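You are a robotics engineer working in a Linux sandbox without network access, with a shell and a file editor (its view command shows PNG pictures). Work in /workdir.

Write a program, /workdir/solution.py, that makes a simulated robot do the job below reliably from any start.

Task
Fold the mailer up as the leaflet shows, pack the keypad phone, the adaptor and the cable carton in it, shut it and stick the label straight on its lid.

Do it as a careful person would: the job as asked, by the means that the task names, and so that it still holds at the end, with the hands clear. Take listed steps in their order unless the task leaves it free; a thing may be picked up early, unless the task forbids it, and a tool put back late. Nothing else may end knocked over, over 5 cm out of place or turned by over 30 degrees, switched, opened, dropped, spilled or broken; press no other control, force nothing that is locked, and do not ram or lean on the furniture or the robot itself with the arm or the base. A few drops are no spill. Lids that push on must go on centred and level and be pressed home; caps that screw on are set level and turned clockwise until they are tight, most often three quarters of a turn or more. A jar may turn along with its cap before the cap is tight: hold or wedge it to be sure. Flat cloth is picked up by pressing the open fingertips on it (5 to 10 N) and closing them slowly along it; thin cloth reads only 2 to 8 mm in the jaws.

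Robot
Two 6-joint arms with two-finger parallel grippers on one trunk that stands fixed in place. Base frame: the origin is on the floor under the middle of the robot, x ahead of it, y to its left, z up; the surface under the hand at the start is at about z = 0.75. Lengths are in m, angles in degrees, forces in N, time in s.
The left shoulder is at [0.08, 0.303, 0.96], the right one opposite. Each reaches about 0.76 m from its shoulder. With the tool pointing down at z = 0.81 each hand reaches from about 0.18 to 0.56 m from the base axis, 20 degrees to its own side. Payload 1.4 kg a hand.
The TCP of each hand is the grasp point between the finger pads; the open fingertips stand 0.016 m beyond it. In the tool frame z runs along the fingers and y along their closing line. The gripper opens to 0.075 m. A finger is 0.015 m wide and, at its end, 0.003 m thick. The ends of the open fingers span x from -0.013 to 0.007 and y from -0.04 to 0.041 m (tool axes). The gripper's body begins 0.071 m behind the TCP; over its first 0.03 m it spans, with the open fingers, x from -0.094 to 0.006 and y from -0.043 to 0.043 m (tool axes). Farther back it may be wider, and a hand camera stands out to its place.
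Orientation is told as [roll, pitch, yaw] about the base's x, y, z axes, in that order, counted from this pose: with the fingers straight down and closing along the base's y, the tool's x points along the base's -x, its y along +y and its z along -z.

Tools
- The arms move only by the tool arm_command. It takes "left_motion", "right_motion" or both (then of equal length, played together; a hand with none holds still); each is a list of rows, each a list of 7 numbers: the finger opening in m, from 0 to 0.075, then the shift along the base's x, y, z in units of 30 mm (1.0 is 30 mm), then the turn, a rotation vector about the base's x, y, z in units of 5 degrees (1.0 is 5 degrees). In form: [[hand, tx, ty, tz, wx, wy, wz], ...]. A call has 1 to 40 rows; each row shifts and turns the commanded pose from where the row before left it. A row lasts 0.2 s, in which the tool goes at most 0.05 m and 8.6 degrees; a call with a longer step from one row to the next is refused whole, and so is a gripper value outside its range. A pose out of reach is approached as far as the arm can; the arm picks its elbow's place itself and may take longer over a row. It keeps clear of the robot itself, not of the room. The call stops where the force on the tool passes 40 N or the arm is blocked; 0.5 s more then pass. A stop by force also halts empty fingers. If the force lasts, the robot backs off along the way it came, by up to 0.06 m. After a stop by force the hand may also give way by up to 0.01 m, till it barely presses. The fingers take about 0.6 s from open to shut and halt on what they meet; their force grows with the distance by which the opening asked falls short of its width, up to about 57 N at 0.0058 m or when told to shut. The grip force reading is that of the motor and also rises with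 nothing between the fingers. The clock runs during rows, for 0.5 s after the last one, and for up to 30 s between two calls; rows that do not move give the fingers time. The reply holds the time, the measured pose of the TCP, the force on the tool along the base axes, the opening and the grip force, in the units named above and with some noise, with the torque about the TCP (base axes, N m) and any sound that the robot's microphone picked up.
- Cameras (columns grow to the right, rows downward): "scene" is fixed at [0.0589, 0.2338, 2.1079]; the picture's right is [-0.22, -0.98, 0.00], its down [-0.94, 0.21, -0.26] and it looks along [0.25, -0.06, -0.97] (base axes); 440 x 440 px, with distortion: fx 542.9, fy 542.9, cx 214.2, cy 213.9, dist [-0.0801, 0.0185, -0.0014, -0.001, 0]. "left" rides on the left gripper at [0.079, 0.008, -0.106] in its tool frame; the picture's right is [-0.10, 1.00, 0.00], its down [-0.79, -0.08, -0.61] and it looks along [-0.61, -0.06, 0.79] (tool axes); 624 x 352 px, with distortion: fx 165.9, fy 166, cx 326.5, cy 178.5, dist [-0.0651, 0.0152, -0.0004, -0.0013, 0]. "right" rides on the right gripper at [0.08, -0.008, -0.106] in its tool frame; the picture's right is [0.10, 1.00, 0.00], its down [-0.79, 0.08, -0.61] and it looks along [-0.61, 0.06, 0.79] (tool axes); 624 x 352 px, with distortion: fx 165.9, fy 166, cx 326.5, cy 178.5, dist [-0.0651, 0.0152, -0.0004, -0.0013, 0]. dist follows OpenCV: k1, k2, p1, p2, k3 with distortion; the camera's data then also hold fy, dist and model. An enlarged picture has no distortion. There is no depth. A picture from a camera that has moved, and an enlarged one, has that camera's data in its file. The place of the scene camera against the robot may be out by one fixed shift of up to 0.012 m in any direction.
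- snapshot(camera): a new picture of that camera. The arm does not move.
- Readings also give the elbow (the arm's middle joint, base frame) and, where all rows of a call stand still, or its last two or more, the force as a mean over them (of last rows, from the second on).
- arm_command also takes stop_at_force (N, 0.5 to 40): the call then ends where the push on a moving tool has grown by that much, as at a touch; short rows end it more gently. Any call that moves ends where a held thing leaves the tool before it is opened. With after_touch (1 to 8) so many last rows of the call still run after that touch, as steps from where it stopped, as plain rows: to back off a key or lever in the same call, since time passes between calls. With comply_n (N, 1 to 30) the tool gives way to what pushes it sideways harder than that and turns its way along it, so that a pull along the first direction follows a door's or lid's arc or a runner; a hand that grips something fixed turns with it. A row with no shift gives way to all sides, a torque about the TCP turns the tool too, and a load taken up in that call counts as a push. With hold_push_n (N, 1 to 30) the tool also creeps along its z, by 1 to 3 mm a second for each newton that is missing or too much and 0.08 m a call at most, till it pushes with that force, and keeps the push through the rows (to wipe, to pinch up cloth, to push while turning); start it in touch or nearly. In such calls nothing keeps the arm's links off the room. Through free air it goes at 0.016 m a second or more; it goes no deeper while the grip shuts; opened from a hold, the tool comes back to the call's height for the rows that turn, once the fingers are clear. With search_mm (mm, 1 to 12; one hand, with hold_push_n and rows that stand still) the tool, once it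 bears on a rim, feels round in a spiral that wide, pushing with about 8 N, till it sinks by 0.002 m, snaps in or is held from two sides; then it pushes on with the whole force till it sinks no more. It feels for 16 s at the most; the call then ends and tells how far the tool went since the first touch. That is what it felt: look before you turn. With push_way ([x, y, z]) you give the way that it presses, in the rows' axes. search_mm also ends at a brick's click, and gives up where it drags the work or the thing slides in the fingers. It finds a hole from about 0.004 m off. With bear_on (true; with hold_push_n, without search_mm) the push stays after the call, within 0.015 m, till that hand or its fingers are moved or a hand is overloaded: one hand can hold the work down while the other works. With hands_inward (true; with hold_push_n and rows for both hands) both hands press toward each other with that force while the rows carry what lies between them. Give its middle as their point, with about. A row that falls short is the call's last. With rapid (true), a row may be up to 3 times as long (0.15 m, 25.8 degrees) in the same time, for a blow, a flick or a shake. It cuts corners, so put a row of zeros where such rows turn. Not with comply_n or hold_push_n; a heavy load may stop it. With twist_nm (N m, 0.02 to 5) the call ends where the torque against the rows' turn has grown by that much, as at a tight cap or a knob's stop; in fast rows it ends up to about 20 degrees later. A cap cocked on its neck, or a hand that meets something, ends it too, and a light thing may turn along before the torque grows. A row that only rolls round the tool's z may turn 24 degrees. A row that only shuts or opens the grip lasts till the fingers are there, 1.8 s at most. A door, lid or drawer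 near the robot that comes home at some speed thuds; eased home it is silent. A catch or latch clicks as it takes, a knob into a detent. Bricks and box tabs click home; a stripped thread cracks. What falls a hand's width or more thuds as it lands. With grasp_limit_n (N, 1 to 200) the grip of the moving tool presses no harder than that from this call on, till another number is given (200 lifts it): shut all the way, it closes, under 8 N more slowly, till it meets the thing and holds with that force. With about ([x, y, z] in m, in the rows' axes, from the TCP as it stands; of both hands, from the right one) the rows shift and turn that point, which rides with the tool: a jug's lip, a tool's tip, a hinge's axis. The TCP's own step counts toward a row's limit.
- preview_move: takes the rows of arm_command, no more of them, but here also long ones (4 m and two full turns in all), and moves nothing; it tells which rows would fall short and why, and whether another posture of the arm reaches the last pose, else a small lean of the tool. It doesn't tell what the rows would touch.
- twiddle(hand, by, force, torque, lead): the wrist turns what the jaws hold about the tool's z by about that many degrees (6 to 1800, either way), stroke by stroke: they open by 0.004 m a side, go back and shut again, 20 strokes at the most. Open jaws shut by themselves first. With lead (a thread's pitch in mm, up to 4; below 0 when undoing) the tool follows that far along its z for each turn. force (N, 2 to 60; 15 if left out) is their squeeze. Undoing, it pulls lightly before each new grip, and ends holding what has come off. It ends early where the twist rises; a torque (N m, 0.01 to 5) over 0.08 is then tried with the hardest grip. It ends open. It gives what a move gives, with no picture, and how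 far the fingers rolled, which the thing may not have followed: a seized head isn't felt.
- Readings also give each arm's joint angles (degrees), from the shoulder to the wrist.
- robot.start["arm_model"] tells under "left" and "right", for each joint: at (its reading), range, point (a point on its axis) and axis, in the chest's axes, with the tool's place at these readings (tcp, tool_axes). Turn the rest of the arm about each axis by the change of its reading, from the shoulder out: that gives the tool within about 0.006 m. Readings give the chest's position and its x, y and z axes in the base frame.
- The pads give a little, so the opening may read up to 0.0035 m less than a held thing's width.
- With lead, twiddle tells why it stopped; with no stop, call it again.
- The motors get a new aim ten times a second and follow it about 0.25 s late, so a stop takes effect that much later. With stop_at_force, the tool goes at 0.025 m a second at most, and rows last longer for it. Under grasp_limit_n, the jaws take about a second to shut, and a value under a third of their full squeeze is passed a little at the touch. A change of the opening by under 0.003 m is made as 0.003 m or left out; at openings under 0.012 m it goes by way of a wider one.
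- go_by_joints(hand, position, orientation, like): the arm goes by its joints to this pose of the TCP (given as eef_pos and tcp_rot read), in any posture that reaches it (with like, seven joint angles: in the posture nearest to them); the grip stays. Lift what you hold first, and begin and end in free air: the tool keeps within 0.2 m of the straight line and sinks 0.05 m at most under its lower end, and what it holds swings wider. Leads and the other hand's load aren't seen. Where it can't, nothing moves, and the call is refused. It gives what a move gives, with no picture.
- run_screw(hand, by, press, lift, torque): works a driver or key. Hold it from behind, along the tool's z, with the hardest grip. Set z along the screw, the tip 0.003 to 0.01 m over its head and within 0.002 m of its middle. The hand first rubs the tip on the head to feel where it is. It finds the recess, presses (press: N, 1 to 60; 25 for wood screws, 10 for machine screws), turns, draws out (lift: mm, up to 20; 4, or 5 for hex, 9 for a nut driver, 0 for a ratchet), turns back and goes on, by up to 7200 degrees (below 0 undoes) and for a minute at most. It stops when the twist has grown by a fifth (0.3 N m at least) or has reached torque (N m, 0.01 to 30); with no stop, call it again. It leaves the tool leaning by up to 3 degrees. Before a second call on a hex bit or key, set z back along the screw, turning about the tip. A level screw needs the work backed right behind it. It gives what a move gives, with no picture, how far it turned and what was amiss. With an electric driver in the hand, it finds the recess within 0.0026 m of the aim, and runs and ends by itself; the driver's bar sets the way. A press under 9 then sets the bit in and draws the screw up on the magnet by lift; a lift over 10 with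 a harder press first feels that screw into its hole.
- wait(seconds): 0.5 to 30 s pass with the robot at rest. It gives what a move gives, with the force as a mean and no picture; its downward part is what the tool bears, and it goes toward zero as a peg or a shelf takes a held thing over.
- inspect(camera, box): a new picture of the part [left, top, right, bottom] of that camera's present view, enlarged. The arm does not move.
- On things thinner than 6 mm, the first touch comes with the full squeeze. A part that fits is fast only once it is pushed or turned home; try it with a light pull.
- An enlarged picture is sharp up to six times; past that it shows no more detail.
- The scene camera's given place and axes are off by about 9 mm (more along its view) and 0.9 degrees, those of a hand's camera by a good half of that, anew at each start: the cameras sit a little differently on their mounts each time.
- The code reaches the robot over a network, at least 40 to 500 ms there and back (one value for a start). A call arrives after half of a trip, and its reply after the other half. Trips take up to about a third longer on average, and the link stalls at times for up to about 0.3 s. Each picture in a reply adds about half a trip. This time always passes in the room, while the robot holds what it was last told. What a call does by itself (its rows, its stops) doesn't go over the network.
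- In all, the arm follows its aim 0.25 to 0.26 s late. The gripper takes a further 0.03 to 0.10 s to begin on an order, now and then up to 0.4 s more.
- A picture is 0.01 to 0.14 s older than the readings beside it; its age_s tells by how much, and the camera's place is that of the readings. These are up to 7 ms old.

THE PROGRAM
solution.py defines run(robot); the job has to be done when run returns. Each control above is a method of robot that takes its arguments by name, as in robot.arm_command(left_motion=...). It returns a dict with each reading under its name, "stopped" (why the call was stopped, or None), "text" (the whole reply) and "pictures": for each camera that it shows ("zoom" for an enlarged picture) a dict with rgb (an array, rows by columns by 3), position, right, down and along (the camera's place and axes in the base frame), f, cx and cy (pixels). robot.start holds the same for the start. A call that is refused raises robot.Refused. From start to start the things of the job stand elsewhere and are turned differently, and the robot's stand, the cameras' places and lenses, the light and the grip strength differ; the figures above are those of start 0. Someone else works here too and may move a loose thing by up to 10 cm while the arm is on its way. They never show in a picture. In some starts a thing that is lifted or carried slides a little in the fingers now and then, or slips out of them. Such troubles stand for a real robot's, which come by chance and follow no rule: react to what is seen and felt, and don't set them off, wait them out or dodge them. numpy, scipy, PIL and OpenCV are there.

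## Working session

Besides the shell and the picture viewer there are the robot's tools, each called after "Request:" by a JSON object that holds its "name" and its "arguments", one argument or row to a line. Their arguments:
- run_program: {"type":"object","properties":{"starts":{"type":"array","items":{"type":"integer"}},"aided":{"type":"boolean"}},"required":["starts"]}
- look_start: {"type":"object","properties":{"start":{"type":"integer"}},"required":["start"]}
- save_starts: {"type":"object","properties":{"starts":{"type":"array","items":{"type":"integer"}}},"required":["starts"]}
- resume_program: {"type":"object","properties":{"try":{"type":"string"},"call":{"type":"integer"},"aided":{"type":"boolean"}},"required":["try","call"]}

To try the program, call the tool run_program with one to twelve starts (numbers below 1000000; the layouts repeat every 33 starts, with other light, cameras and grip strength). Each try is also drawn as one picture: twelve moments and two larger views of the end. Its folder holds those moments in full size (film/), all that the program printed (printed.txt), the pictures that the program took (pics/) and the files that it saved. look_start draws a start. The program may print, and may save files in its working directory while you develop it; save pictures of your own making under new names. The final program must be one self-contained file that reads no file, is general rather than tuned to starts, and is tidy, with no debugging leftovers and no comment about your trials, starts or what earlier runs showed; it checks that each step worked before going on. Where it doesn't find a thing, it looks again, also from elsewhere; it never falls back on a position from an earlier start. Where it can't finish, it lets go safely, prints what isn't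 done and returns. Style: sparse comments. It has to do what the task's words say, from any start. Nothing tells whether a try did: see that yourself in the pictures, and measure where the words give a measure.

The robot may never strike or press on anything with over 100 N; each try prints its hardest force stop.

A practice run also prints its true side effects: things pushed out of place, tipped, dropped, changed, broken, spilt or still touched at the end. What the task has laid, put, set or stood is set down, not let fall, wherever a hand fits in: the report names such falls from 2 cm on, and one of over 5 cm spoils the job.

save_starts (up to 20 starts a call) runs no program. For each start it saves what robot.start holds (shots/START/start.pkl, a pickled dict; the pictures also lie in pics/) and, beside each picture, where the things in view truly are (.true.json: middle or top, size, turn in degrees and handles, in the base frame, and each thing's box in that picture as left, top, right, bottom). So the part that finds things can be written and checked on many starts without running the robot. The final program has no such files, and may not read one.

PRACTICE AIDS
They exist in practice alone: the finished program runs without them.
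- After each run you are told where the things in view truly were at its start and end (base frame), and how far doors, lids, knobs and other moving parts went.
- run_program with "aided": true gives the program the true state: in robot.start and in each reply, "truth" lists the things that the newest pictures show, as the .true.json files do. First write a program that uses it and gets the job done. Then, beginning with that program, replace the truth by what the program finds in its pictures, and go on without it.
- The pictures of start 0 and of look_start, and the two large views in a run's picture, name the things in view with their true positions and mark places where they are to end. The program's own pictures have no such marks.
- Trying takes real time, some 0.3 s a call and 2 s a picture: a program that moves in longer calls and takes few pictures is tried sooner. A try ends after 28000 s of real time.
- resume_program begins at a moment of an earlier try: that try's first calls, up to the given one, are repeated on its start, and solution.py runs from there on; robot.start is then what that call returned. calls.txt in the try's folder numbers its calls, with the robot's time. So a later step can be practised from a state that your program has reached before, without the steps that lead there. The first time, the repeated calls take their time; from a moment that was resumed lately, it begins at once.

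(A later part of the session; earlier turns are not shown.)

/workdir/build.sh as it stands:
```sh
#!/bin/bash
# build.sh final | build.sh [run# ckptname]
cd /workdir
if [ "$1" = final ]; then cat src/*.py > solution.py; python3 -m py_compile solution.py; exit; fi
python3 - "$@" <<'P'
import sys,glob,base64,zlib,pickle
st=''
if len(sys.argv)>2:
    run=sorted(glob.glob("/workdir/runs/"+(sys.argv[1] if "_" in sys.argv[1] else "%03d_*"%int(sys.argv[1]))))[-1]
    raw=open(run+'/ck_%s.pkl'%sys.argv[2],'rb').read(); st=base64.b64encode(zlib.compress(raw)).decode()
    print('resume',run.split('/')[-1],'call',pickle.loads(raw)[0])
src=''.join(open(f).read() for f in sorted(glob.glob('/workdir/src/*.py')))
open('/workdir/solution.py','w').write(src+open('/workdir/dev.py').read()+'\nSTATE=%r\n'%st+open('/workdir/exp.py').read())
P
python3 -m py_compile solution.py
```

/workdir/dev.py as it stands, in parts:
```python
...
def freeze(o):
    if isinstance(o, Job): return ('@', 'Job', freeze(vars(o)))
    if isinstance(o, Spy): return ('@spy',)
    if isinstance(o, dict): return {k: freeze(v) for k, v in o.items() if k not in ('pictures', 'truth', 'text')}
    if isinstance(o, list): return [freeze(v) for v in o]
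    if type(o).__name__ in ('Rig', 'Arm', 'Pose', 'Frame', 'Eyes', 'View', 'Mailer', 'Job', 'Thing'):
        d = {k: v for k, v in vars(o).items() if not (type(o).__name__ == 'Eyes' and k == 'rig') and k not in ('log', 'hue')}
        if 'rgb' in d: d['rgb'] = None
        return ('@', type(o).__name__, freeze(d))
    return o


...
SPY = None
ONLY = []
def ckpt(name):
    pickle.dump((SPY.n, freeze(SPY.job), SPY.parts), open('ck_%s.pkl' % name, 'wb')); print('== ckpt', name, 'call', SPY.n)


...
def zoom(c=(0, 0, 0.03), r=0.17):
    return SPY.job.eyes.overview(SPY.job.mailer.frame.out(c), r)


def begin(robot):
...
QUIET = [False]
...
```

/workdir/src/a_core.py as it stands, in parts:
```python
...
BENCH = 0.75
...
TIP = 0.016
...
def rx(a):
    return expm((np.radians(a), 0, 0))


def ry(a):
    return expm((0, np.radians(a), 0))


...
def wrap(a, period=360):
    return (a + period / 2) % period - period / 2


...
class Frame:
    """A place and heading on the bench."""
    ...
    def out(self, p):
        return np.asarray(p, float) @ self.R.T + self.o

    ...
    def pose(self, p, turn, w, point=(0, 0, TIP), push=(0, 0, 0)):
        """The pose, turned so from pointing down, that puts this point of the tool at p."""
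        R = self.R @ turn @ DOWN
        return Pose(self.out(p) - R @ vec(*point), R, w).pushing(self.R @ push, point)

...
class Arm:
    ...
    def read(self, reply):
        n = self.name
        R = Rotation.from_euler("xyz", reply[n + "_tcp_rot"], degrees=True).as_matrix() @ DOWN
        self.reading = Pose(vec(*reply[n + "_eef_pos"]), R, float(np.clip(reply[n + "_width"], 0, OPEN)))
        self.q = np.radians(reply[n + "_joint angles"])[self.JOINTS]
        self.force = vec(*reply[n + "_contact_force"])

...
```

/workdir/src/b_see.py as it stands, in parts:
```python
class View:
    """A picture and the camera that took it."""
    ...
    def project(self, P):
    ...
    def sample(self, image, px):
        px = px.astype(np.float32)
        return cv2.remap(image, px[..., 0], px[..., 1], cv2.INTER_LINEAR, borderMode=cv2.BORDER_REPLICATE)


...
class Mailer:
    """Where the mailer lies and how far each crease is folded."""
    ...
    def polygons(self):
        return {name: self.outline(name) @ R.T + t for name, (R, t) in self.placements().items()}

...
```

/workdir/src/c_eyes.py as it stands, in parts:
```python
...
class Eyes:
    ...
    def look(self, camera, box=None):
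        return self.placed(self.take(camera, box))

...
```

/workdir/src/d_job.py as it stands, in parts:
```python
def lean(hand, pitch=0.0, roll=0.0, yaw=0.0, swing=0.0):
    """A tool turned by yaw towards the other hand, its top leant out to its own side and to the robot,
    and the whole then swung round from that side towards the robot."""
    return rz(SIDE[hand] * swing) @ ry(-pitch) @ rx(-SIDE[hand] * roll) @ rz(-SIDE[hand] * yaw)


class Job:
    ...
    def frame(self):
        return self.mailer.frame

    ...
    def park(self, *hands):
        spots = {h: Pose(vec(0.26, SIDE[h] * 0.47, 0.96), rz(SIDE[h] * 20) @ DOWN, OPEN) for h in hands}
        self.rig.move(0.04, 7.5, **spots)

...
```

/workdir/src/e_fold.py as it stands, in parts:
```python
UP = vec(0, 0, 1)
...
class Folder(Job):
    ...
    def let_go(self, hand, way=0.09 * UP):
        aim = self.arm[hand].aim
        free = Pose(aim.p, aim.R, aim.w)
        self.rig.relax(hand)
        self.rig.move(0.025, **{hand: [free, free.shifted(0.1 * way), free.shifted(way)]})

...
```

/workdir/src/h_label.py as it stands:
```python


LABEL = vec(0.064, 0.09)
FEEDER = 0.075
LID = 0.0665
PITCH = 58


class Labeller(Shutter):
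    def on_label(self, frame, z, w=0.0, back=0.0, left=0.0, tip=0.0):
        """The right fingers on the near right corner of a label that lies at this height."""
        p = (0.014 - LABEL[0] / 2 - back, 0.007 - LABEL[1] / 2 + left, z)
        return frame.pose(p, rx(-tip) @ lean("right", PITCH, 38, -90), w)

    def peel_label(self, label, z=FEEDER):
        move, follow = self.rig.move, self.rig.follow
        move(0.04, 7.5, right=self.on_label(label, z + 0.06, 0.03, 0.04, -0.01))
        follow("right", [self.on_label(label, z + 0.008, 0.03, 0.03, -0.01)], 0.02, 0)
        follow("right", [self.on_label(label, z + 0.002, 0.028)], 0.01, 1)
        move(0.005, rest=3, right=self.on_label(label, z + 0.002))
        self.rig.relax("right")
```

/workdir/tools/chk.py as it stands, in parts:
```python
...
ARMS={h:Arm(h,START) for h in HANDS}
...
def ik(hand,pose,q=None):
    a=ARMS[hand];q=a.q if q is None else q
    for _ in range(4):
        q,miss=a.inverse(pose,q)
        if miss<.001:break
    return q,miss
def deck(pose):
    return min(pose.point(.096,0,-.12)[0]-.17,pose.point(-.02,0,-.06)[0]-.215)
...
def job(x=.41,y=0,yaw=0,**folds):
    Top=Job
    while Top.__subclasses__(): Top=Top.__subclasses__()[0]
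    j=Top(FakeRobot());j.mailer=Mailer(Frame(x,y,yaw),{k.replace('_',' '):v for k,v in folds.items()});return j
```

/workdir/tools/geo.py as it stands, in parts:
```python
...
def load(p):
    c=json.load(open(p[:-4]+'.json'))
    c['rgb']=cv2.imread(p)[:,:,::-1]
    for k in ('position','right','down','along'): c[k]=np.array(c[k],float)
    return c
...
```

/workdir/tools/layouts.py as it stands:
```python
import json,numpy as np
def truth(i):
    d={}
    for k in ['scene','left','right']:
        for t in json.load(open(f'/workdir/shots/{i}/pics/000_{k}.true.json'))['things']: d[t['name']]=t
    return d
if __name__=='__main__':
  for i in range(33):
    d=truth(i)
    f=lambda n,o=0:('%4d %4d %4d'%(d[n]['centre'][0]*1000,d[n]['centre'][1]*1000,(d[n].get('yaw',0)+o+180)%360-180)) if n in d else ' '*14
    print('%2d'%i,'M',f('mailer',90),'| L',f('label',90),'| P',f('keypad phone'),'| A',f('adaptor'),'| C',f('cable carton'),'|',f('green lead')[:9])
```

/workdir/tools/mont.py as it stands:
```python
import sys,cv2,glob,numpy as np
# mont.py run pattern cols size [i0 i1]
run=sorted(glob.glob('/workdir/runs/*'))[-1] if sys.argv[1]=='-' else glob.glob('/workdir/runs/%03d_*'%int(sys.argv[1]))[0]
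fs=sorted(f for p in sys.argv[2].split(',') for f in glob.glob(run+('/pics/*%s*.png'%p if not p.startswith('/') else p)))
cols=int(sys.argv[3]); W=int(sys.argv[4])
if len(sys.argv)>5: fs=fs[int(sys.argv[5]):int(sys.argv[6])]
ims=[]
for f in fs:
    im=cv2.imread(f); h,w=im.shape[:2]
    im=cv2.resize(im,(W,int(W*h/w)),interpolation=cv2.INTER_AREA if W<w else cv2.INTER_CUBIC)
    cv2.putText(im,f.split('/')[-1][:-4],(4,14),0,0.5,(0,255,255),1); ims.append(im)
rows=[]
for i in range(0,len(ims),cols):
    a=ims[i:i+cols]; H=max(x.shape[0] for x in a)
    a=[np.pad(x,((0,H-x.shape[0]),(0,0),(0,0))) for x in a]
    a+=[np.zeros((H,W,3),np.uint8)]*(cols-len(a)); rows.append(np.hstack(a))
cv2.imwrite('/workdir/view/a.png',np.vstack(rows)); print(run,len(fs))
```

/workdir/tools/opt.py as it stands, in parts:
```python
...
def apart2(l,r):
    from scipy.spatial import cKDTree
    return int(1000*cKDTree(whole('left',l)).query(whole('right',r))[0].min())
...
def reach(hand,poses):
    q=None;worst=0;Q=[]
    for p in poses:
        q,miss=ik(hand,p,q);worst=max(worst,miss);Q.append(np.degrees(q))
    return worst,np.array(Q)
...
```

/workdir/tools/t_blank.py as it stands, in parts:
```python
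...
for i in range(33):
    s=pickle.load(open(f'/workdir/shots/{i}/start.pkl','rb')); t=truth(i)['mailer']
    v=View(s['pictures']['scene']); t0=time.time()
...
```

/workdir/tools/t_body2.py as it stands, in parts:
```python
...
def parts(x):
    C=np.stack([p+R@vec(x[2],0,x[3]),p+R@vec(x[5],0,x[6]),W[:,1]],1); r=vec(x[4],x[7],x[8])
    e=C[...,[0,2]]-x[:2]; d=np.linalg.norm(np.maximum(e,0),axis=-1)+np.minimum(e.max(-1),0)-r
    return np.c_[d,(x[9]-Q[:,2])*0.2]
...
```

View /workdir/view/a.png

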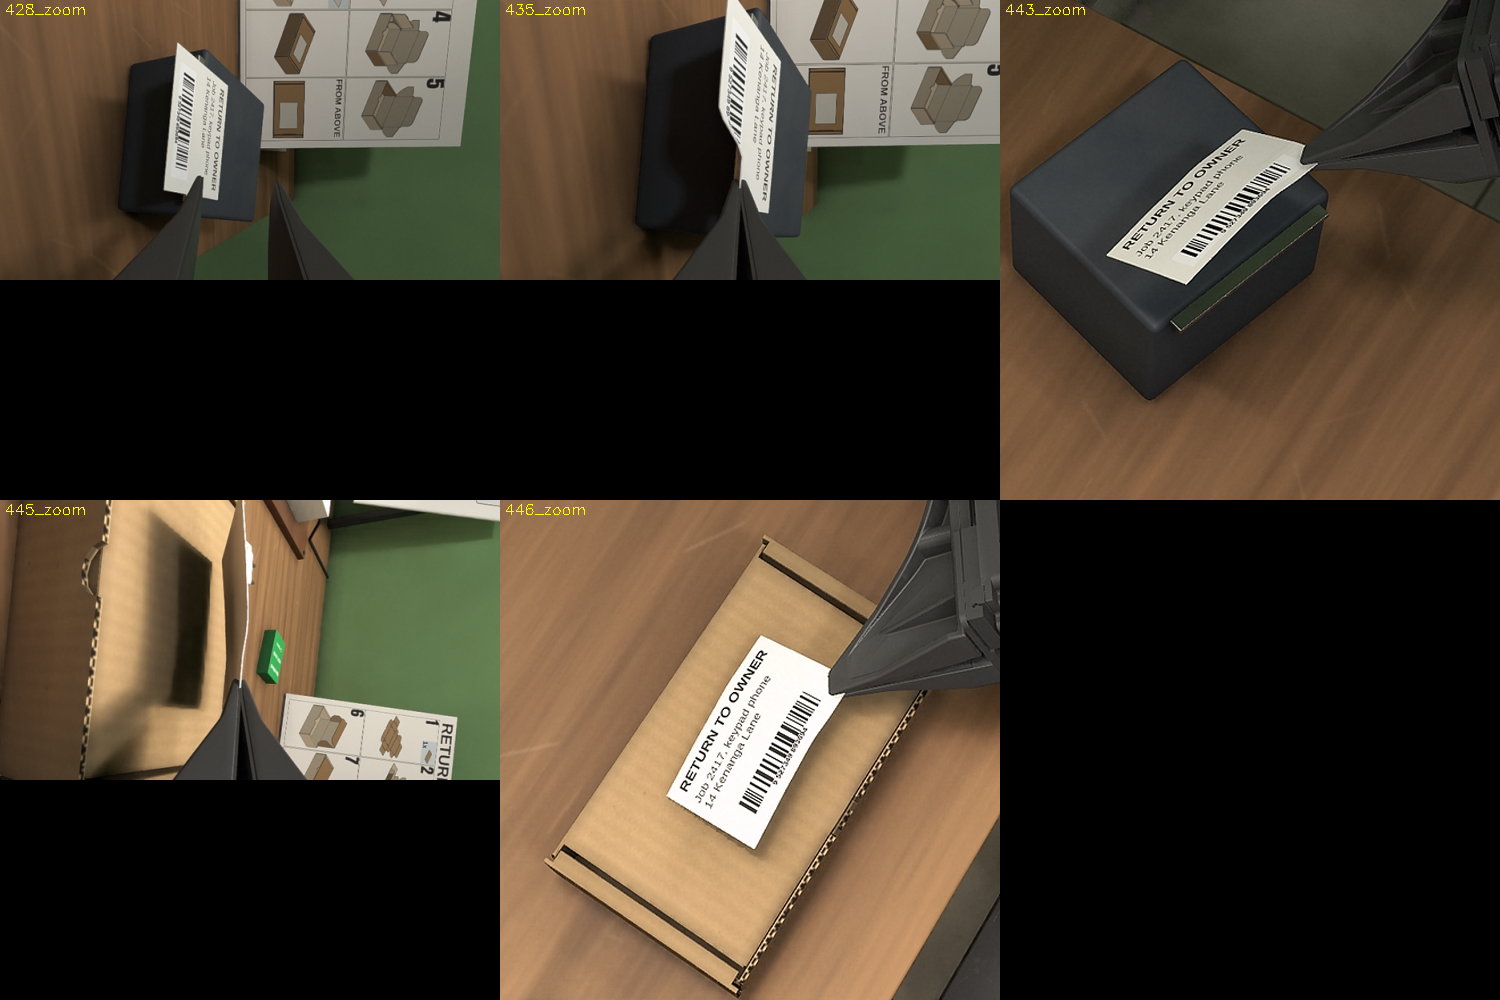

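```bash
cd /workdir; cat > exp.py <<'P'
def lab(t=''):
    l=SPY.parts['label']; print(t,'   label',l['centre'],l['yaw'],l['tilt'],l['foot_top_z'],j_.rig.reply['right_grasp_force'],j_.rig.reply['right_width'])
def run(robot):
    global j_
    j=j_=begin(robot); ONLY[:]=['zzz']
    move,follow=j.rig.move,j.rig.follow; box=(246,70,426,210)
    B=Frame(*j.frame.out((0,-.005,0))[:2],j.frame.yaw)
    move(.01,right=j.on_label(B,LID+.052,0,-.008,0,-8)); lab(); zoom((0,0,.07),.11)
    for z,b,t in ((.04,-.010,-8),(.03,-.009,-7),(.02,-.005,-4),(.01,-.0015,0),(.004,0,0)):
        move(.006,right=j.on_label(B,LID+z,0,b,0,t)); lab()
    j.eyes.look('right',box); zoom((0,0,.07),.11); ckpt('laid')
    move(.006,rest=1,right=j.on_label(B,LID+.011,.016,-.004)); lab(); j.eyes.look('right',box)
    move(.006,right=j.on_label(B,LID+.011,.016,.008,-.012)); lab()
    move(.01,right=j.on_label(B,LID+.02,.016,.025,-.03)); lab()
    move(.03,right=j.on_label(B,LID+.06,.016,.04,-.04)); lab(); j.eyes.look('right',box)
    zoom((0,0,.07),.11); ckpt('free')
P
./build.sh 75 over
```

```text
resume 075_start22 call 381
```

Request:
{"name": "resume_program", "arguments": {
  "try": "075_start22",
  "call": 381,
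  "aided": true
}}

```text
start 22: the program ran to its end; ended at 687 s after 16 calls; force stops 0; side effects: mp label is still touched; picture: runs/076_start22/film.png
truly, at the start (base frame, m): mailer middle [0.383, -0.005, 0.751], turned -96.0 degrees; keypad phone middle [0.407, 0.303, 0.758], turned 165.0 degrees; mailer inside top [0.387, -0.005, 0.753], turned -96.0 degrees; adaptor middle [0.557, 0.204, 0.761], turned -84.0 degrees; cable carton middle [0.68, 0.129, 0.759], turned 166.0 degrees; label middle [0.544, -0.313, 0.825], turned -106.0 degrees; mailer right front ear middle [0.287, -0.111, 0.751], turned to -0.0 degrees (shut 90.0, open 0.0); mailer right outer wall middle [0.369, -0.132, 0.751], turned to -0.0 degrees (shut 90.0, open 0.0); mailer right wall top middle [0.365, -0.166, 0.751], turned to 0.0 degrees (shut 90.0, open 0.0); mailer front wall middle [0.299, 0.005, 0.751], turned to -0.0 degrees (shut 90.0, open 0.0); mailer right inner wall middle [0.361, -0.2, 0.751], turned to 0.0 degrees (shut 90.0, open 0.0); mailer right back ear middle [0.454, -0.13, 0.751], turned to 0.0 degrees (shut 90.0, open 0.0); mailer back wall middle [0.468, -0.014, 0.751], turned to -0.0 degrees (shut 90.0, open 0.0); mailer left front ear middle [0.313, 0.12, 0.751], turned to -0.0 degrees (shut 90.0, open 0.0); mailer left wall top middle [0.401, 0.157, 0.751], turned to 0.0 degrees (shut 90.0, open 0.0); mailer left inner wall middle [0.405, 0.191, 0.751], turned to 0.0 degrees (shut 90.0, open 0.0)
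truly, at the end (base frame, m): mailer middle [0.399, 0.097, 0.751], turned -91.0 degrees; keypad phone middle [0.407, 0.303, 0.758], turned 165.0 degrees; adaptor middle [0.557, 0.204, 0.761], turned -84.0 degrees; cable carton middle [0.68, 0.129, 0.759], turned 166.0 degrees; label middle [0.357, 0.054, 0.849], turned -87.0 degrees; mailer right wall top middle [0.396, 0.004, 0.815], turned to 83.7 degrees (shut 90.0, open 0.0); mailer right front ear middle [0.366, 0.005, 0.782], turned to 89.7 degrees (shut 90.0, open 0.0); mailer right lid wing middle [0.398, 0.013, 0.789], turned to 91.7 degrees (shut 90.0, open 0.0); mailer right inner wall middle [0.397, 0.008, 0.784], turned to 95.6 degrees (shut 90.0, open 0.0); mailer right outer wall middle [0.396, 0.001, 0.783], turned to 89.6 degrees (shut 90.0, open 0.0); mailer lid middle [0.399, 0.097, 0.812], turned to 91.4 degrees (shut 90.0, open 0.0); mailer front wall middle [0.344, 0.098, 0.783], turned to 89.4 degrees (shut 90.0, open 0.0); mailer tuck flap middle [0.347, 0.098, 0.782], turned to 88.2 degrees (shut 90.0, open 0.0); mailer back wall middle [0.452, 0.096, 0.783], turned to 91.0 degrees (shut 90.0, open 0.0); mailer left wall top middle [0.401, 0.189, 0.815], turned to 84.3 degrees (shut 90.0, open 0.0); mailer left lid wing middle [0.402, 0.18, 0.789], turned to 94.0 degrees (shut 90.0, open 0.0)
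truly, parts that move: mailer right front ear turns from 90 (shut) to 0 (open) degrees: -0 at the start, -0 to 89.7 on the way, 89.7 at the end; mailer right outer wall turns from 90 (shut) to 0 (open) degrees: -0 at the start, -0 to 89.6 on the way, 89.6 at the end; mailer right wall top turns from 90 (shut) to 0 (open) degrees: 0 at the start, 0 to 83.7 on the way, 83.7 at the end; mailer front wall turns from 90 (shut) to 0 (open) degrees: -0 at the start, -0 to 89.4 on the way, 89.4 at the end; mailer right inner wall turns from 90 (shut) to 0 (open) degrees: 0 at the start, 0 to 95.7 on the way, 95.6 at the end; mailer right back ear turns from 90 (shut) to 0 (open) degrees: 0 at the start, 0 to 0 on the way, 0 at the end; mailer back wall turns from 90 (shut) to 0 (open) degrees: -0 at the start, -0 to 91 on the way, 91 at the end; mailer left front ear turns from 90 (shut) to 0 (open) degrees: -0 at the start, -0 to -0 on the way, -0 at the end
382 run+5 R[-9 -41 112] F[-1 0 2] w0 m[11 -4 1] 0 
    label [0.404, 0.096, 0.849] -86.0 35 [0.829, 0.869] 52.2 0.0
384 run+7 R[-7 -40 102] F[-1 -1 2] w0 m[11 -4 1] 0 
    label [0.406, 0.097, 0.838] -85.0 36 [0.818, 0.859] 52.0 0.0
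385 run+7 R[-8 -40 93] F[0 0 2] w0 m[11 -4 1] 0 
    label [0.408, 0.095, 0.831] -87.0 27 [0.815, 0.848] 51.7 0.0
386 run+7 R[-9 -41 84] F[1 -1 0] w0 m[11 -4 1] 0 
    label [0.41, 0.093, 0.826] -90.0 15 [0.815, 0.837] 51.9 0.0
387 run+7 R[-13 -41 76] F[1 -1 0] w0 m[11 -4 1] 0 
    label [0.407, 0.093, 0.822] -91.0 4 [0.815, 0.829] 52.6 0.0
388 run+7 R[-13 -40 75] F[0 -2 2] w0 m[11 -4 1] 0 
    label [0.407, 0.094, 0.821] -91.0 4 [0.815, 0.828] 52.0 0.0
== ckpt laid call 390
391 run+9 R[-9 -39 82] F[0 0 -1] w16 m[11 -2 1] 0 
    label [0.408, 0.096, 0.822] -91.0 9 [0.815, 0.828] 0.0 0.0156
393 run+10 R[-23 -51 81] F[1 2 -1] w16 m[11 -3 1] 0 
    label [0.395, 0.083, 0.821] -91.0 8 [0.815, 0.826] 0.1 0.0156
394 run+11 R[-42 -71 83] F[1 1 -2] w16 m[10 -5 1] 0 
    label [0.374, 0.064, 0.822] -91.0 10 [0.814, 0.829] 0.1 0.0156
395 run+12 R[-55 -81 126] F[2 1 -2] w16 m[10 -5 1] 0 
    label [0.357, 0.054, 0.85] -88.0 35 [0.829, 0.872] 0.0 0.0156
== ckpt free call 397
```

```bash
cd /workdir; python3 tools/mont.py - zoom 3 500 1 9
```

```text
/workdir/runs/076_start22 6
```

View /workdir/view/a.png

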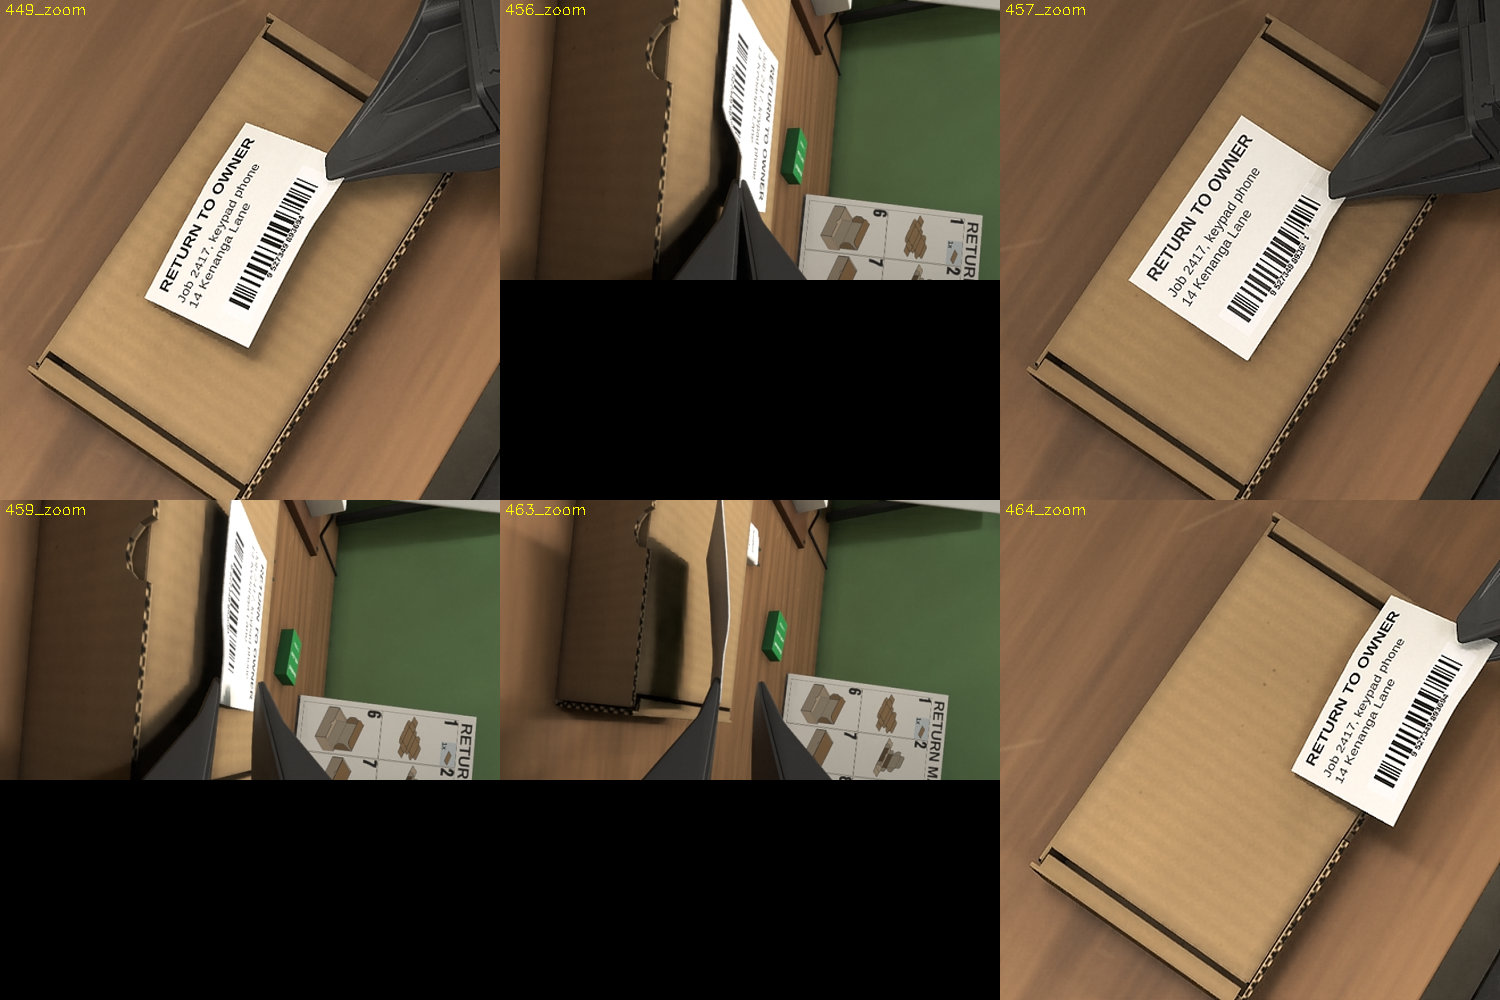

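```bash
cd /workdir; cat >> src/h_label.py <<'P'

    def on_patch(self, place, u, v, over=0.0, force=0.0):
        """The left fingertip on the label."""
        return place.pose((u, v, LID + over), lean("left", 8, 22, 90), 0, (0.006, 0, TIP), -force * UP)

    def dab(self, place, spots):
        path = []
        for u, v in spots:
            above, on = self.on_patch(place, u, v, 0.007), self.on_patch(place, u, v, force=6)
            path += [above, on, on, above]
        self.rig.move(0.02, left=path)
P
cat > /tmp/l4.py <<'P'
exec(open('/workdir/tools/opt.py').read())
for y in (-.05,0,.06,.12):
  j=job(.40,y,0); B=j.frame
  r=j.on_label(B,LID+.005)
  print(y,[apart2(j.on_patch(B,u,v),r) for u in (-.026,.026) for v in (.036,.018,0)],reach('left',[j.on_patch(B,u,v) for u in (-.026,.026) for v in (.036,-.036)])[0],reach('right',[r,j.on_label(B,LID+.05,0,-.01,0,-8)])[0])
P
python3 /tmp/l4.py
cat > exp.py <<'P'
def lab(t=''):
    l=SPY.parts['label']; print(t,'   label',l['centre'],l['yaw'],l['tilt'],l['foot_top_z'],j_.rig.reply['right_grasp_force'],j_.rig.reply['right_width'])
def run(robot):
    global j_
    j=j_=begin(robot); ONLY[:]=['zzz']
    move,follow=j.rig.move,j.rig.follow; box=(246,70,426,210)
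    B=Frame(*j.frame.out((0,-.005,0))[:2],j.frame.yaw); P=Frame(*B.out((.007,.001,0))[:2],B.yaw)
    move(.04,7.5,left=j.on_patch(P,.013,.036,.08)); follow('left',[j.on_patch(P,.013,.036,.008)],.02,0)
    j.dab(P,[(.013,.036),(.0,.018),(.013,0)]); lab()
    move(.01,left=[j.on_patch(P,0,0,.007),j.on_patch(P,0,0,0,12)]); zoom((0,0,.07),.11)
    move(.006,rest=1,right=j.on_label(B,LID+.014,.016,-.006)); lab(); j.eyes.look('right',box)
    for b,l in ((.004,-.006),(.012,-.014),(.025,-.03)):
        move(.006,right=j.on_label(B,LID+.014,.016,b,l)); lab()
    move(.03,right=j.on_label(B,LID+.06,.016,.04,-.06)); lab(); j.eyes.look('right',box)
    j.park('right')
    ckpt('free')
    j.dab(P,[(.0128*u*(-1)**v,.018*v) for v in range(2,-3,-1) for u in range(-2,3)]); lab()
    j.let_go('left'); j.park('left'); zoom((0,0,.07),.11); lab()
P
./build.sh 76 laid
```

```text
-0.05 [43, 34, 20, 58, 43, 32] 0.000185444884187992 9.74937967552093e-05
0 [43, 34, 20, 58, 43, 32] 0.0001830198345884464 0.00012559028446348035
0.06 [43, 34, 20, 58, 43, 32] 0.00017135791991817478 8.862571770002606e-05
0.12 [43, 34, 20, 58, 43, 32] 0.0001968441461290769 0.0048174564654511025
resume 076_start22 call 390
```

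Request:
{"name": "resume_program", "arguments": {
  "try": "076_start22",
  "call": 390,
  "aided": true
}}

```text
start 22: the program ran to its end; ended at 730 s after 20 calls; force stops 2, the hardest at 40 N; side effects: none; picture: runs/077_start22/film.png
truly, at the start (base frame, m): mailer middle [0.383, -0.005, 0.751], turned -96.0 degrees; keypad phone middle [0.407, 0.303, 0.758], turned 165.0 degrees; mailer inside top [0.387, -0.005, 0.753], turned -96.0 degrees; adaptor middle [0.557, 0.204, 0.761], turned -84.0 degrees; cable carton middle [0.68, 0.129, 0.759], turned 166.0 degrees; label middle [0.544, -0.313, 0.825], turned -106.0 degrees; mailer right front ear middle [0.287, -0.111, 0.751], turned to -0.0 degrees (shut 90.0, open 0.0); mailer right outer wall middle [0.369, -0.132, 0.751], turned to -0.0 degrees (shut 90.0, open 0.0); mailer right wall top middle [0.365, -0.166, 0.751], turned to 0.0 degrees (shut 90.0, open 0.0); mailer front wall middle [0.299, 0.005, 0.751], turned to -0.0 degrees (shut 90.0, open 0.0); mailer right inner wall middle [0.361, -0.2, 0.751], turned to 0.0 degrees (shut 90.0, open 0.0); mailer right back ear middle [0.454, -0.13, 0.751], turned to 0.0 degrees (shut 90.0, open 0.0); mailer back wall middle [0.468, -0.014, 0.751], turned to -0.0 degrees (shut 90.0, open 0.0); mailer left front ear middle [0.313, 0.12, 0.751], turned to -0.0 degrees (shut 90.0, open 0.0); mailer left wall top middle [0.401, 0.157, 0.751], turned to 0.0 degrees (shut 90.0, open 0.0); mailer left inner wall middle [0.405, 0.191, 0.751], turned to 0.0 degrees (shut 90.0, open 0.0)
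truly, at the end (base frame, m): mailer middle [0.395, 0.096, 0.751], turned -91.0 degrees; keypad phone middle [0.407, 0.303, 0.758], turned 165.0 degrees; adaptor middle [0.557, 0.204, 0.761], turned -84.0 degrees; cable carton middle [0.68, 0.129, 0.759], turned 166.0 degrees; label middle [0.402, 0.092, 0.815], turned -91.0 degrees; blue lead middle [0.403, 0.513, 0.752]; green lead middle [0.403, 0.401, 0.752]; blue plug middle [0.511, 0.489, 0.755], turned -90.0 degrees; green plug middle [0.512, 0.425, 0.756], turned -90.0 degrees; blue plug middle [0.51, 0.537, 0.754], turned -90.0 degrees; green plug middle [0.512, 0.377, 0.756], turned -90.0 degrees; mailer left wall top middle [0.396, 0.189, 0.815], turned to 84.4 degrees (shut 90.0, open 0.0); yellow plug middle [0.514, 0.599, 0.755], turned -90.0 degrees; mailer left outer wall middle [0.396, 0.192, 0.783], turned to 89.6 degrees (shut 90.0, open 0.0); mailer left inner wall middle [0.396, 0.185, 0.784], turned to 94.9 degrees (shut 90.0, open 0.0); mailer left lid wing middle [0.397, 0.179, 0.789], turned to 93.9 degrees (shut 90.0, open 0.0)
truly, parts that move: mailer right front ear turns from 90 (shut) to 0 (open) degrees: -0 at the start, -0 to -0 on the way, -0 at the end; mailer right outer wall turns from 90 (shut) to 0 (open) degrees: -0 at the start, -0 to 89.6 on the way, 89.6 at the end; mailer right wall top turns from 90 (shut) to 0 (open) degrees: 0 at the start, 0 to 83.7 on the way, 83.7 at the end; mailer front wall turns from 90 (shut) to 0 (open) degrees: -0 at the start, -0 to 89.4 on the way, 89.3 at the end; mailer right inner wall turns from 90 (shut) to 0 (open) degrees: 0 at the start, 0 to 95.7 on the way, 95.6 at the end; mailer right back ear turns from 90 (shut) to 0 (open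) degrees: 0 at the start, 0 to 0 on the way, 0 at the end; mailer back wall turns from 90 (shut) to 0 (open) degrees: -0 at the start, -0 to 91.2 on the way, 91.1 at the end; mailer left front ear turns from 90 (shut) to 0 (open) degrees: -0 at the start, -0 to -0 on the way, -0 at the end
391 run+5 L[18 30 146] F[-3 1 -1] w0 m[11 -3 1] 0 
392 follow+5 L[17 29 76] F[0 1 1] w0 m[11 -3 1] 0 
393 follow+5 L[20 27 74] F[0 0 2] w0 m[11 -3 1] 0 
394 follow+5 L[20 26 75] F[1 0 -1] w0 m[11 -3 1] 0 
395 dab+5 L[20 -11 75] F[3 0 0] w0 m[12 -3 1] 0 
    label [0.408, 0.094, 0.822] -91.0 0 [0.816, 0.828] 51.1 0.0
396 run+7 L[2 -7 65] F[-1 1 17] w0 m[11 -3 1] 0 
  [398] STOP stopped in row 1 (left hand): the force on the tool passed its limit a
398 run+8 R[-9 -39 78] F[0 0 1] w6 m[11 -3 1] 0 
    label [0.408, 0.094, 0.822] -91.0 3 [0.813, 0.832] 0.1 0.006
400 run+10 R[-21 -48 81] F[1 1 0] w16 m[11 -3 1] 0 
    label [0.408, 0.094, 0.815] -91.0 2 [0.813, 0.817] 0.0 0.0159
401 run+10 R[-30 -56 81] F[0 1 -1] w16 m[11 -4 1] 0 
    label [0.407, 0.093, 0.815] -92.0 2 [0.813, 0.817] 0.0 0.0159
402 run+10 R[-44 -72 80] F[0 2 0] w16 m[10 -6 1] 0 
    label [0.406, 0.091, 0.815] -92.0 2 [0.813, 0.817] 0.1 0.0159
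403 run+11 R[-56 -100 130] F[0 0 -2] w16 m[10 -6 1] 0 
    label [0.406, 0.091, 0.815] -92.0 2 [0.813, 0.817] 0.0 0.0159
== ckpt free call 405
  [407] STOP stopped in row 37 (left hand): the force on the tool passed its limit 
407 dab+5 L[-1 -6 68] F[1 0 0] w0 m[6 -6 1] 0 
    label [0.402, 0.092, 0.815] -91.0 3 [0.813, 0.817] 0.1 0.075
408 let_go+4 L[-2 -6 155] F[-1 0 0] w0 m[6 -6 1] 0 
    label [0.402, 0.092, 0.815] -91.0 2 [0.813, 0.817] 0.1 0.075
```

```bash
cd /workdir; python3 tools/mont.py - zoom 4 400 1 9
```

```text
/workdir/runs/077_start22 4
```

View /workdir/view/a.png

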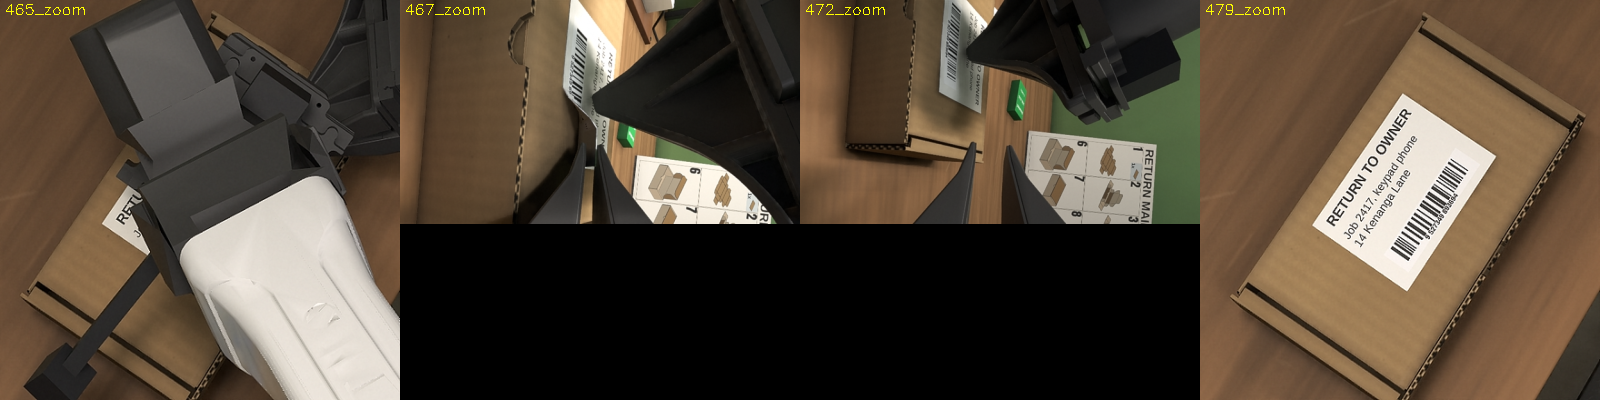

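```bash
cd /workdir; cat > exp.py <<'P'
def lab(t=''):
    l=SPY.parts['label']; print(t,'   label',l['centre'],l['yaw'],l['tilt'],l['foot_top_z'],j_.rig.reply['left_contact_force'])
    if j_.rig.reply['stopped']: print(j_.rig.reply['stopped'])
def run(robot):
    global j_
    j=j_=begin(robot); ONLY[:]=['lid']
    move,follow=j.rig.move,j.rig.follow; box=(246,70,426,210)
    B=Frame(*j.frame.out((0,-.005,0))[:2],j.frame.yaw); P=Frame(*B.out((.007,.001,0))[:2],B.yaw)
    QUIET[0]=1
    move(.04,7.5,left=j.on_patch(P,.013,.036,.08)); follow('left',[j.on_patch(P,.013,.036,.008)],.02,0)
    QUIET[0]=0
    for u,v in ((.013,.036),(.0,.018),(0,0)):
        move(.01,left=[j.on_patch(P,u,v,.007),j.on_patch(P,u,v,0,2)]); lab()
        for f in (5,8,12):
            move(.01,rest=3,left=j.on_patch(P,u,v,0,f)); lab()
        move(.01,left=j.on_patch(P,u,v,.007))
P
./build.sh 76 laid
```

```text
resume 076_start22 call 390
```

Request:
{"name": "resume_program", "arguments": {
  "try": "076_start22",
  "call": 390,
  "aided": true
}}

```text
start 22: the program ran to its end; ended at 712 s after 20 calls; force stops 0; side effects: mp label is still touched; mp box right roll is still touched; picture: runs/078_start22/film.png
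truly, at the start (base frame, m): mailer middle [0.383, -0.005, 0.751], turned -96.0 degrees; keypad phone middle [0.407, 0.303, 0.758], turned 165.0 degrees; mailer inside top [0.387, -0.005, 0.753], turned -96.0 degrees; adaptor middle [0.557, 0.204, 0.761], turned -84.0 degrees; cable carton middle [0.68, 0.129, 0.759], turned 166.0 degrees; label middle [0.544, -0.313, 0.825], turned -106.0 degrees; mailer right front ear middle [0.287, -0.111, 0.751], turned to -0.0 degrees (shut 90.0, open 0.0); mailer right outer wall middle [0.369, -0.132, 0.751], turned to -0.0 degrees (shut 90.0, open 0.0); mailer right wall top middle [0.365, -0.166, 0.751], turned to 0.0 degrees (shut 90.0, open 0.0); mailer front wall middle [0.299, 0.005, 0.751], turned to -0.0 degrees (shut 90.0, open 0.0); mailer right inner wall middle [0.361, -0.2, 0.751], turned to 0.0 degrees (shut 90.0, open 0.0); mailer right back ear middle [0.454, -0.13, 0.751], turned to 0.0 degrees (shut 90.0, open 0.0); mailer back wall middle [0.468, -0.014, 0.751], turned to -0.0 degrees (shut 90.0, open 0.0); mailer left front ear middle [0.313, 0.12, 0.751], turned to -0.0 degrees (shut 90.0, open 0.0); mailer left wall top middle [0.401, 0.157, 0.751], turned to 0.0 degrees (shut 90.0, open 0.0); mailer left inner wall middle [0.405, 0.191, 0.751], turned to 0.0 degrees (shut 90.0, open 0.0)
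truly, at the end (base frame, m): mailer middle [0.401, 0.099, 0.751], turned -91.0 degrees; keypad phone middle [0.407, 0.303, 0.758], turned 165.0 degrees; adaptor middle [0.557, 0.204, 0.761], turned -84.0 degrees; cable carton middle [0.68, 0.129, 0.759], turned 166.0 degrees; label middle [0.408, 0.095, 0.82], turned -91.0 degrees; mailer lid middle [0.401, 0.099, 0.812], turned to 91.1 degrees (shut 90.0, open 0.0); mailer right wall top middle [0.4, 0.006, 0.815], turned to 83.7 degrees (shut 90.0, open 0.0); mailer right lid wing middle [0.401, 0.015, 0.789], turned to 91.7 degrees (shut 90.0, open 0.0); mailer right inner wall middle [0.4, 0.01, 0.784], turned to 95.6 degrees (shut 90.0, open 0.0); mailer right outer wall middle [0.4, 0.003, 0.783], turned to 89.6 degrees (shut 90.0, open 0.0); mailer back wall middle [0.454, 0.099, 0.783], turned to 91.1 degrees (shut 90.0, open 0.0); mailer tuck flap middle [0.349, 0.1, 0.782], turned to 88.5 degrees (shut 90.0, open 0.0); mailer front wall middle [0.346, 0.1, 0.783], turned to 89.3 degrees (shut 90.0, open 0.0); mailer left lid wing middle [0.402, 0.182, 0.789], turned to 94.0 degrees (shut 90.0, open 0.0); mailer left wall top middle [0.401, 0.192, 0.815], turned to 84.3 degrees (shut 90.0, open 0.0); mailer left inner wall middle [0.401, 0.188, 0.784], turned to 95.0 degrees (shut 90.0, open 0.0)
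truly, parts that move: mailer right front ear turns from 90 (shut) to 0 (open) degrees: -0 at the start, -0 to -0 on the way, -0 at the end; mailer right outer wall turns from 90 (shut) to 0 (open) degrees: -0 at the start, -0 to 89.6 on the way, 89.6 at the end; mailer right wall top turns from 90 (shut) to 0 (open) degrees: 0 at the start, 0 to 83.7 on the way, 83.7 at the end; mailer front wall turns from 90 (shut) to 0 (open) degrees: -0 at the start, -0 to 89.4 on the way, 89.3 at the end; mailer right inner wall turns from 90 (shut) to 0 (open) degrees: 0 at the start, 0 to 95.7 on the way, 95.6 at the end; mailer right back ear turns from 90 (shut) to 0 (open) degrees: 0 at the start, 0 to 0 on the way, 0 at the end; mailer back wall turns from 90 (shut) to 0 (open) degrees: -0 at the start, -0 to 91.1 on the way, 91.1 at the end; mailer left front ear turns from 90 (shut) to 0 (open) degrees: -0 at the start, -0 to -0 on the way, -0 at the end
396 run+9 L[17 28 67] F[-2 3 7] w0 m[11 -3 1] 0 llwg=94 l=92 rlwg=92
    label [0.408, 0.094, 0.82] -91.0 5 [0.813, 0.828] [-1.7, 2.6, 7.0]
397 run+11 L[16 28 67] F[0 1 8] w0 m[11 -3 1] 0 llwg=94 l=92 rlwg=92
    label [0.408, 0.094, 0.82] -91.0 5 [0.813, 0.828] [-0.3, 1.0, 7.6]
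398 run+11 L[16 28 66] F[0 0 13] w0 m[11 -3 1] 0 llwg=94 l=92 rlwg=92
    label [0.408, 0.094, 0.82] -91.0 5 [0.813, 0.828] [0.5, 0.4, 12.6]
399 run+11 L[16 30 65] F[1 0 15] w0 m[11 -3 1] 0 llwg=94 l=92 rlwg=92
    label [0.407, 0.094, 0.82] -91.0 5 [0.813, 0.828] [0.5, -0.1, 14.6]
400 run+12 L[21 26 76] F[-1 0 -2] w0 m[11 -3 1] 0 llwg=94 l=92 rlwg=92
401 run+9 L[1 12 66] F[-2 0 7] w0 m[11 -3 1] 0 llwg=94 l=92 rlwg=92
    label [0.408, 0.095, 0.82] -91.0 6 [0.813, 0.828] [-1.9, 0.1, 6.9]
402 run+11 L[1 12 66] F[0 0 7] w0 m[11 -3 1] 0 llwg=94 l=92 rlwg=92
    label [0.408, 0.095, 0.82] -91.0 6 [0.813, 0.828] [-0.5, -0.1, 7.2]
403 run+11 L[1 12 65] F[1 1 12] w0 m[11 -3 1] 0 llwg=94 l=92 rlwg=92
    label [0.408, 0.095, 0.82] -91.0 6 [0.813, 0.828] [0.8, 0.9, 11.6]
404 run+11 L[0 13 64] F[0 0 15] w0 m[11 -3 1] 0 llwg=94 l=92 rlwg=92
    label [0.408, 0.095, 0.82] -91.0 6 [0.813, 0.828] [-0.2, 0.1, 15.2]
405 run+12 L[6 8 74] F[0 -1 0] w0 m[11 -3 1] 0 llwg=94 l=92 rlwg=92
406 run+9 L[5 -8 68] F[1 1 7] w0 m[11 -3 1] 0 llwg=94 l=92 rlwg=92
    label [0.408, 0.095, 0.82] -91.0 5 [0.813, 0.828] [0.6, 1.1, 7.4]
407 run+11 L[5 -7 67] F[0 0 7] w0 m[11 -3 1] 0 llwg=94 l=91 rlwg=92
    label [0.408, 0.095, 0.82] -91.0 5 [0.813, 0.828] [0.2, 0.0, 7.4]
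408 run+11 L[4 -7 67] F[1 1 11] w0 m[11 -3 1] 0 llwg=94 l=91 rlwg=92
    label [0.408, 0.095, 0.82] -91.0 5 [0.813, 0.828] [1.2, 1.0, 11.3]
409 run+11 L[3 -6 65] F[-1 1 15] w0 m[11 -3 1] 0 llwg=94 l=91 rlwg=92
    label [0.408, 0.095, 0.82] -91.0 5 [0.813, 0.828] [-0.8, 0.6, 15.2]
410 run+12 L[7 -9 73] F[0 0 -2] w0 m[12 -3 1] 0 llwg=94 l=91 rlwg=92
```

```bash
cd /workdir; cat > /tmp/p1.py <<'P'
exec(open('/workdir/tools/opt.py').read())
from layouts import truth
def ok(x,y,h,tilt,side):
    f=Frame(x,y,h); ps=[f.pose((0,0,z),ry(-tilt)@rx(side),.06) for z in (.06,.006)]
    a=ARMS['left']; q=a.q
    for p in ps:
        q,m=ik('left',p,q)
        if m>.002 or deck(p)<0: return False
    return True
for i in range(33):
    d=truth(i)
    for n in ('keypad phone','adaptor','cable carton'):
        t=d[n]; x,y=t['centre'][0]-.008,t['centre'][1]+.002; h=t['yaw']+90
        if any(ok(x,y,h+k,28,0) for k in (0,180)): continue
        res=[(round(wrap(h+k)),tl,s) for s in (0,-10,10,-20,20,-30,30) for tl in (20,36,10,45,0,55,-10) for k in (0,180) if ok(x,y,h+k,tl,s)]
        cross_=[(round(wrap(h+k)),tl) for tl in (28,36,45,55) for k in (90,270) if ok(x,y,h+k,tl,0)]
        print(i,n,round(x,3),round(y,3),res[:4],'| ends',cross_[:2])
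P
time python3 /tmp/p1.py
```

```text
2 cable carton 0.713 0.098 [(31, 45, -20), (31, 55, -20), (31, 36, -30), (31, 45, -30)] | ends []
3 adaptor 0.707 0.198 [(-58, 55, 10), (-58, 36, 20), (-58, 45, 20), (-58, 55, 20)] | ends [(32, 55)]
4 keypad phone 0.232 0.254 [(-115, 20, 0), (65, 20, 0), (-115, 10, 0), (65, 10, 0)] | ends []
8 adaptor 0.625 0.248 [(66, 20, -10), (66, 36, -10), (66, 45, -10), (66, 55, -10)] | ends [(-24, 28), (-24, 36)]
8 cable carton 0.718 0.128 [(-76, 55, 20), (-76, 36, 30), (-76, 45, 30), (-76, 55, 30)] | ends [(14, 55)]
12 cable carton 0.624 0.232 [(87, 20, -20), (87, 36, -20), (87, 10, -20), (87, 45, -20)] | ends [(-3, 28), (-3, 36)]
15 adaptor 0.659 0.328 [(-14, 36, 0), (-14, 45, 0), (-14, 55, 0), (-14, 36, -10)] | ends []
16 adaptor 0.687 0.186 [(71, 20, -30), (71, 36, -30), (71, 10, -30), (71, 45, -30)] | ends [(-19, 45), (-19, 55)]
18 adaptor 0.65 0.094 [(-33, 36, 0), (-33, 45, 0), (-33, 55, 0), (-33, 45, -10)] | ends []
22 cable carton 0.672 0.131 [(76, 20, -30), (76, 36, -30), (76, 10, -30), (76, 45, -30)] | ends [(-14, 36), (-14, 45)]
24 adaptor 0.658 0.333 [(72, 36, -10), (72, 45, -10), (72, 55, -10), (72, 20, -20)] | ends [(-18, 36), (-18, 45)]
26 cable carton 0.646 0.296 [(47, 36, 0), (47, 45, 0), (47, 55, 0), (47, 36, -10)] | ends [(-43, 36), (-43, 45)]
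27 keypad phone 0.279 0.314 [(12, 0, 0), (12, -10, 0), (12, 0, -10), (12, -10, -10)] | ends [(102, 28), (-78, 28)]
29 keypad phone 0.301 0.377 [(-26, 20, 0), (-26, 10, 0), (-26, 0, 0), (-26, -10, 0)] | ends [(64, 28), (64, 36)]
30 cable carton 0.567 0.166 [(70, 20, -10), (70, 36, -10), (70, 10, -10), (70, 45, -10)] | ends [(-20, 28), (-20, 36)]
real	1m6.933s
user	1m6.642s
sys	0m0.151s
```

```bash
cd /workdir; cat > /tmp/p2.py <<'P'
exec(open('/workdir/tools/opt.py').read())
from layouts import truth
ims=[]
for i in range(33):
    s=pickle.load(open(f'/workdir/shots/{i}/start.pkl','rb')); v=View(s['pictures']['scene'])
    c=.004; x,y=np.meshgrid(np.arange(.92,.1,-c),np.arange(.62,-.6,-c),indexing='ij')
    im=v.sample(v.rgb,v.project(np.dstack([x,y,x*0+BENCH]))).copy()
    for P in Mailer(Frame(.41,.015,0)).polygons().values():
        cv2.polylines(im,[np.round(np.c_[(.62-P[:,1])/c,(.92-P[:,0])/c]).astype(np.int32)],True,(255,0,255),1)
    cv2.putText(im,str(i),(3,18),0,.7,(255,255,0),2); ims.append(im[...,::-1])
ims+= [ims[0]*0]*3
for k in range(2): cv2.imwrite(f'/workdir/view/lay{k}.png',np.vstack([np.hstack(ims[j:j+6]) for j in range(18*k,18*k+18,6)]))
P
python3 /tmp/p2.py
```

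```text
(no output)
```

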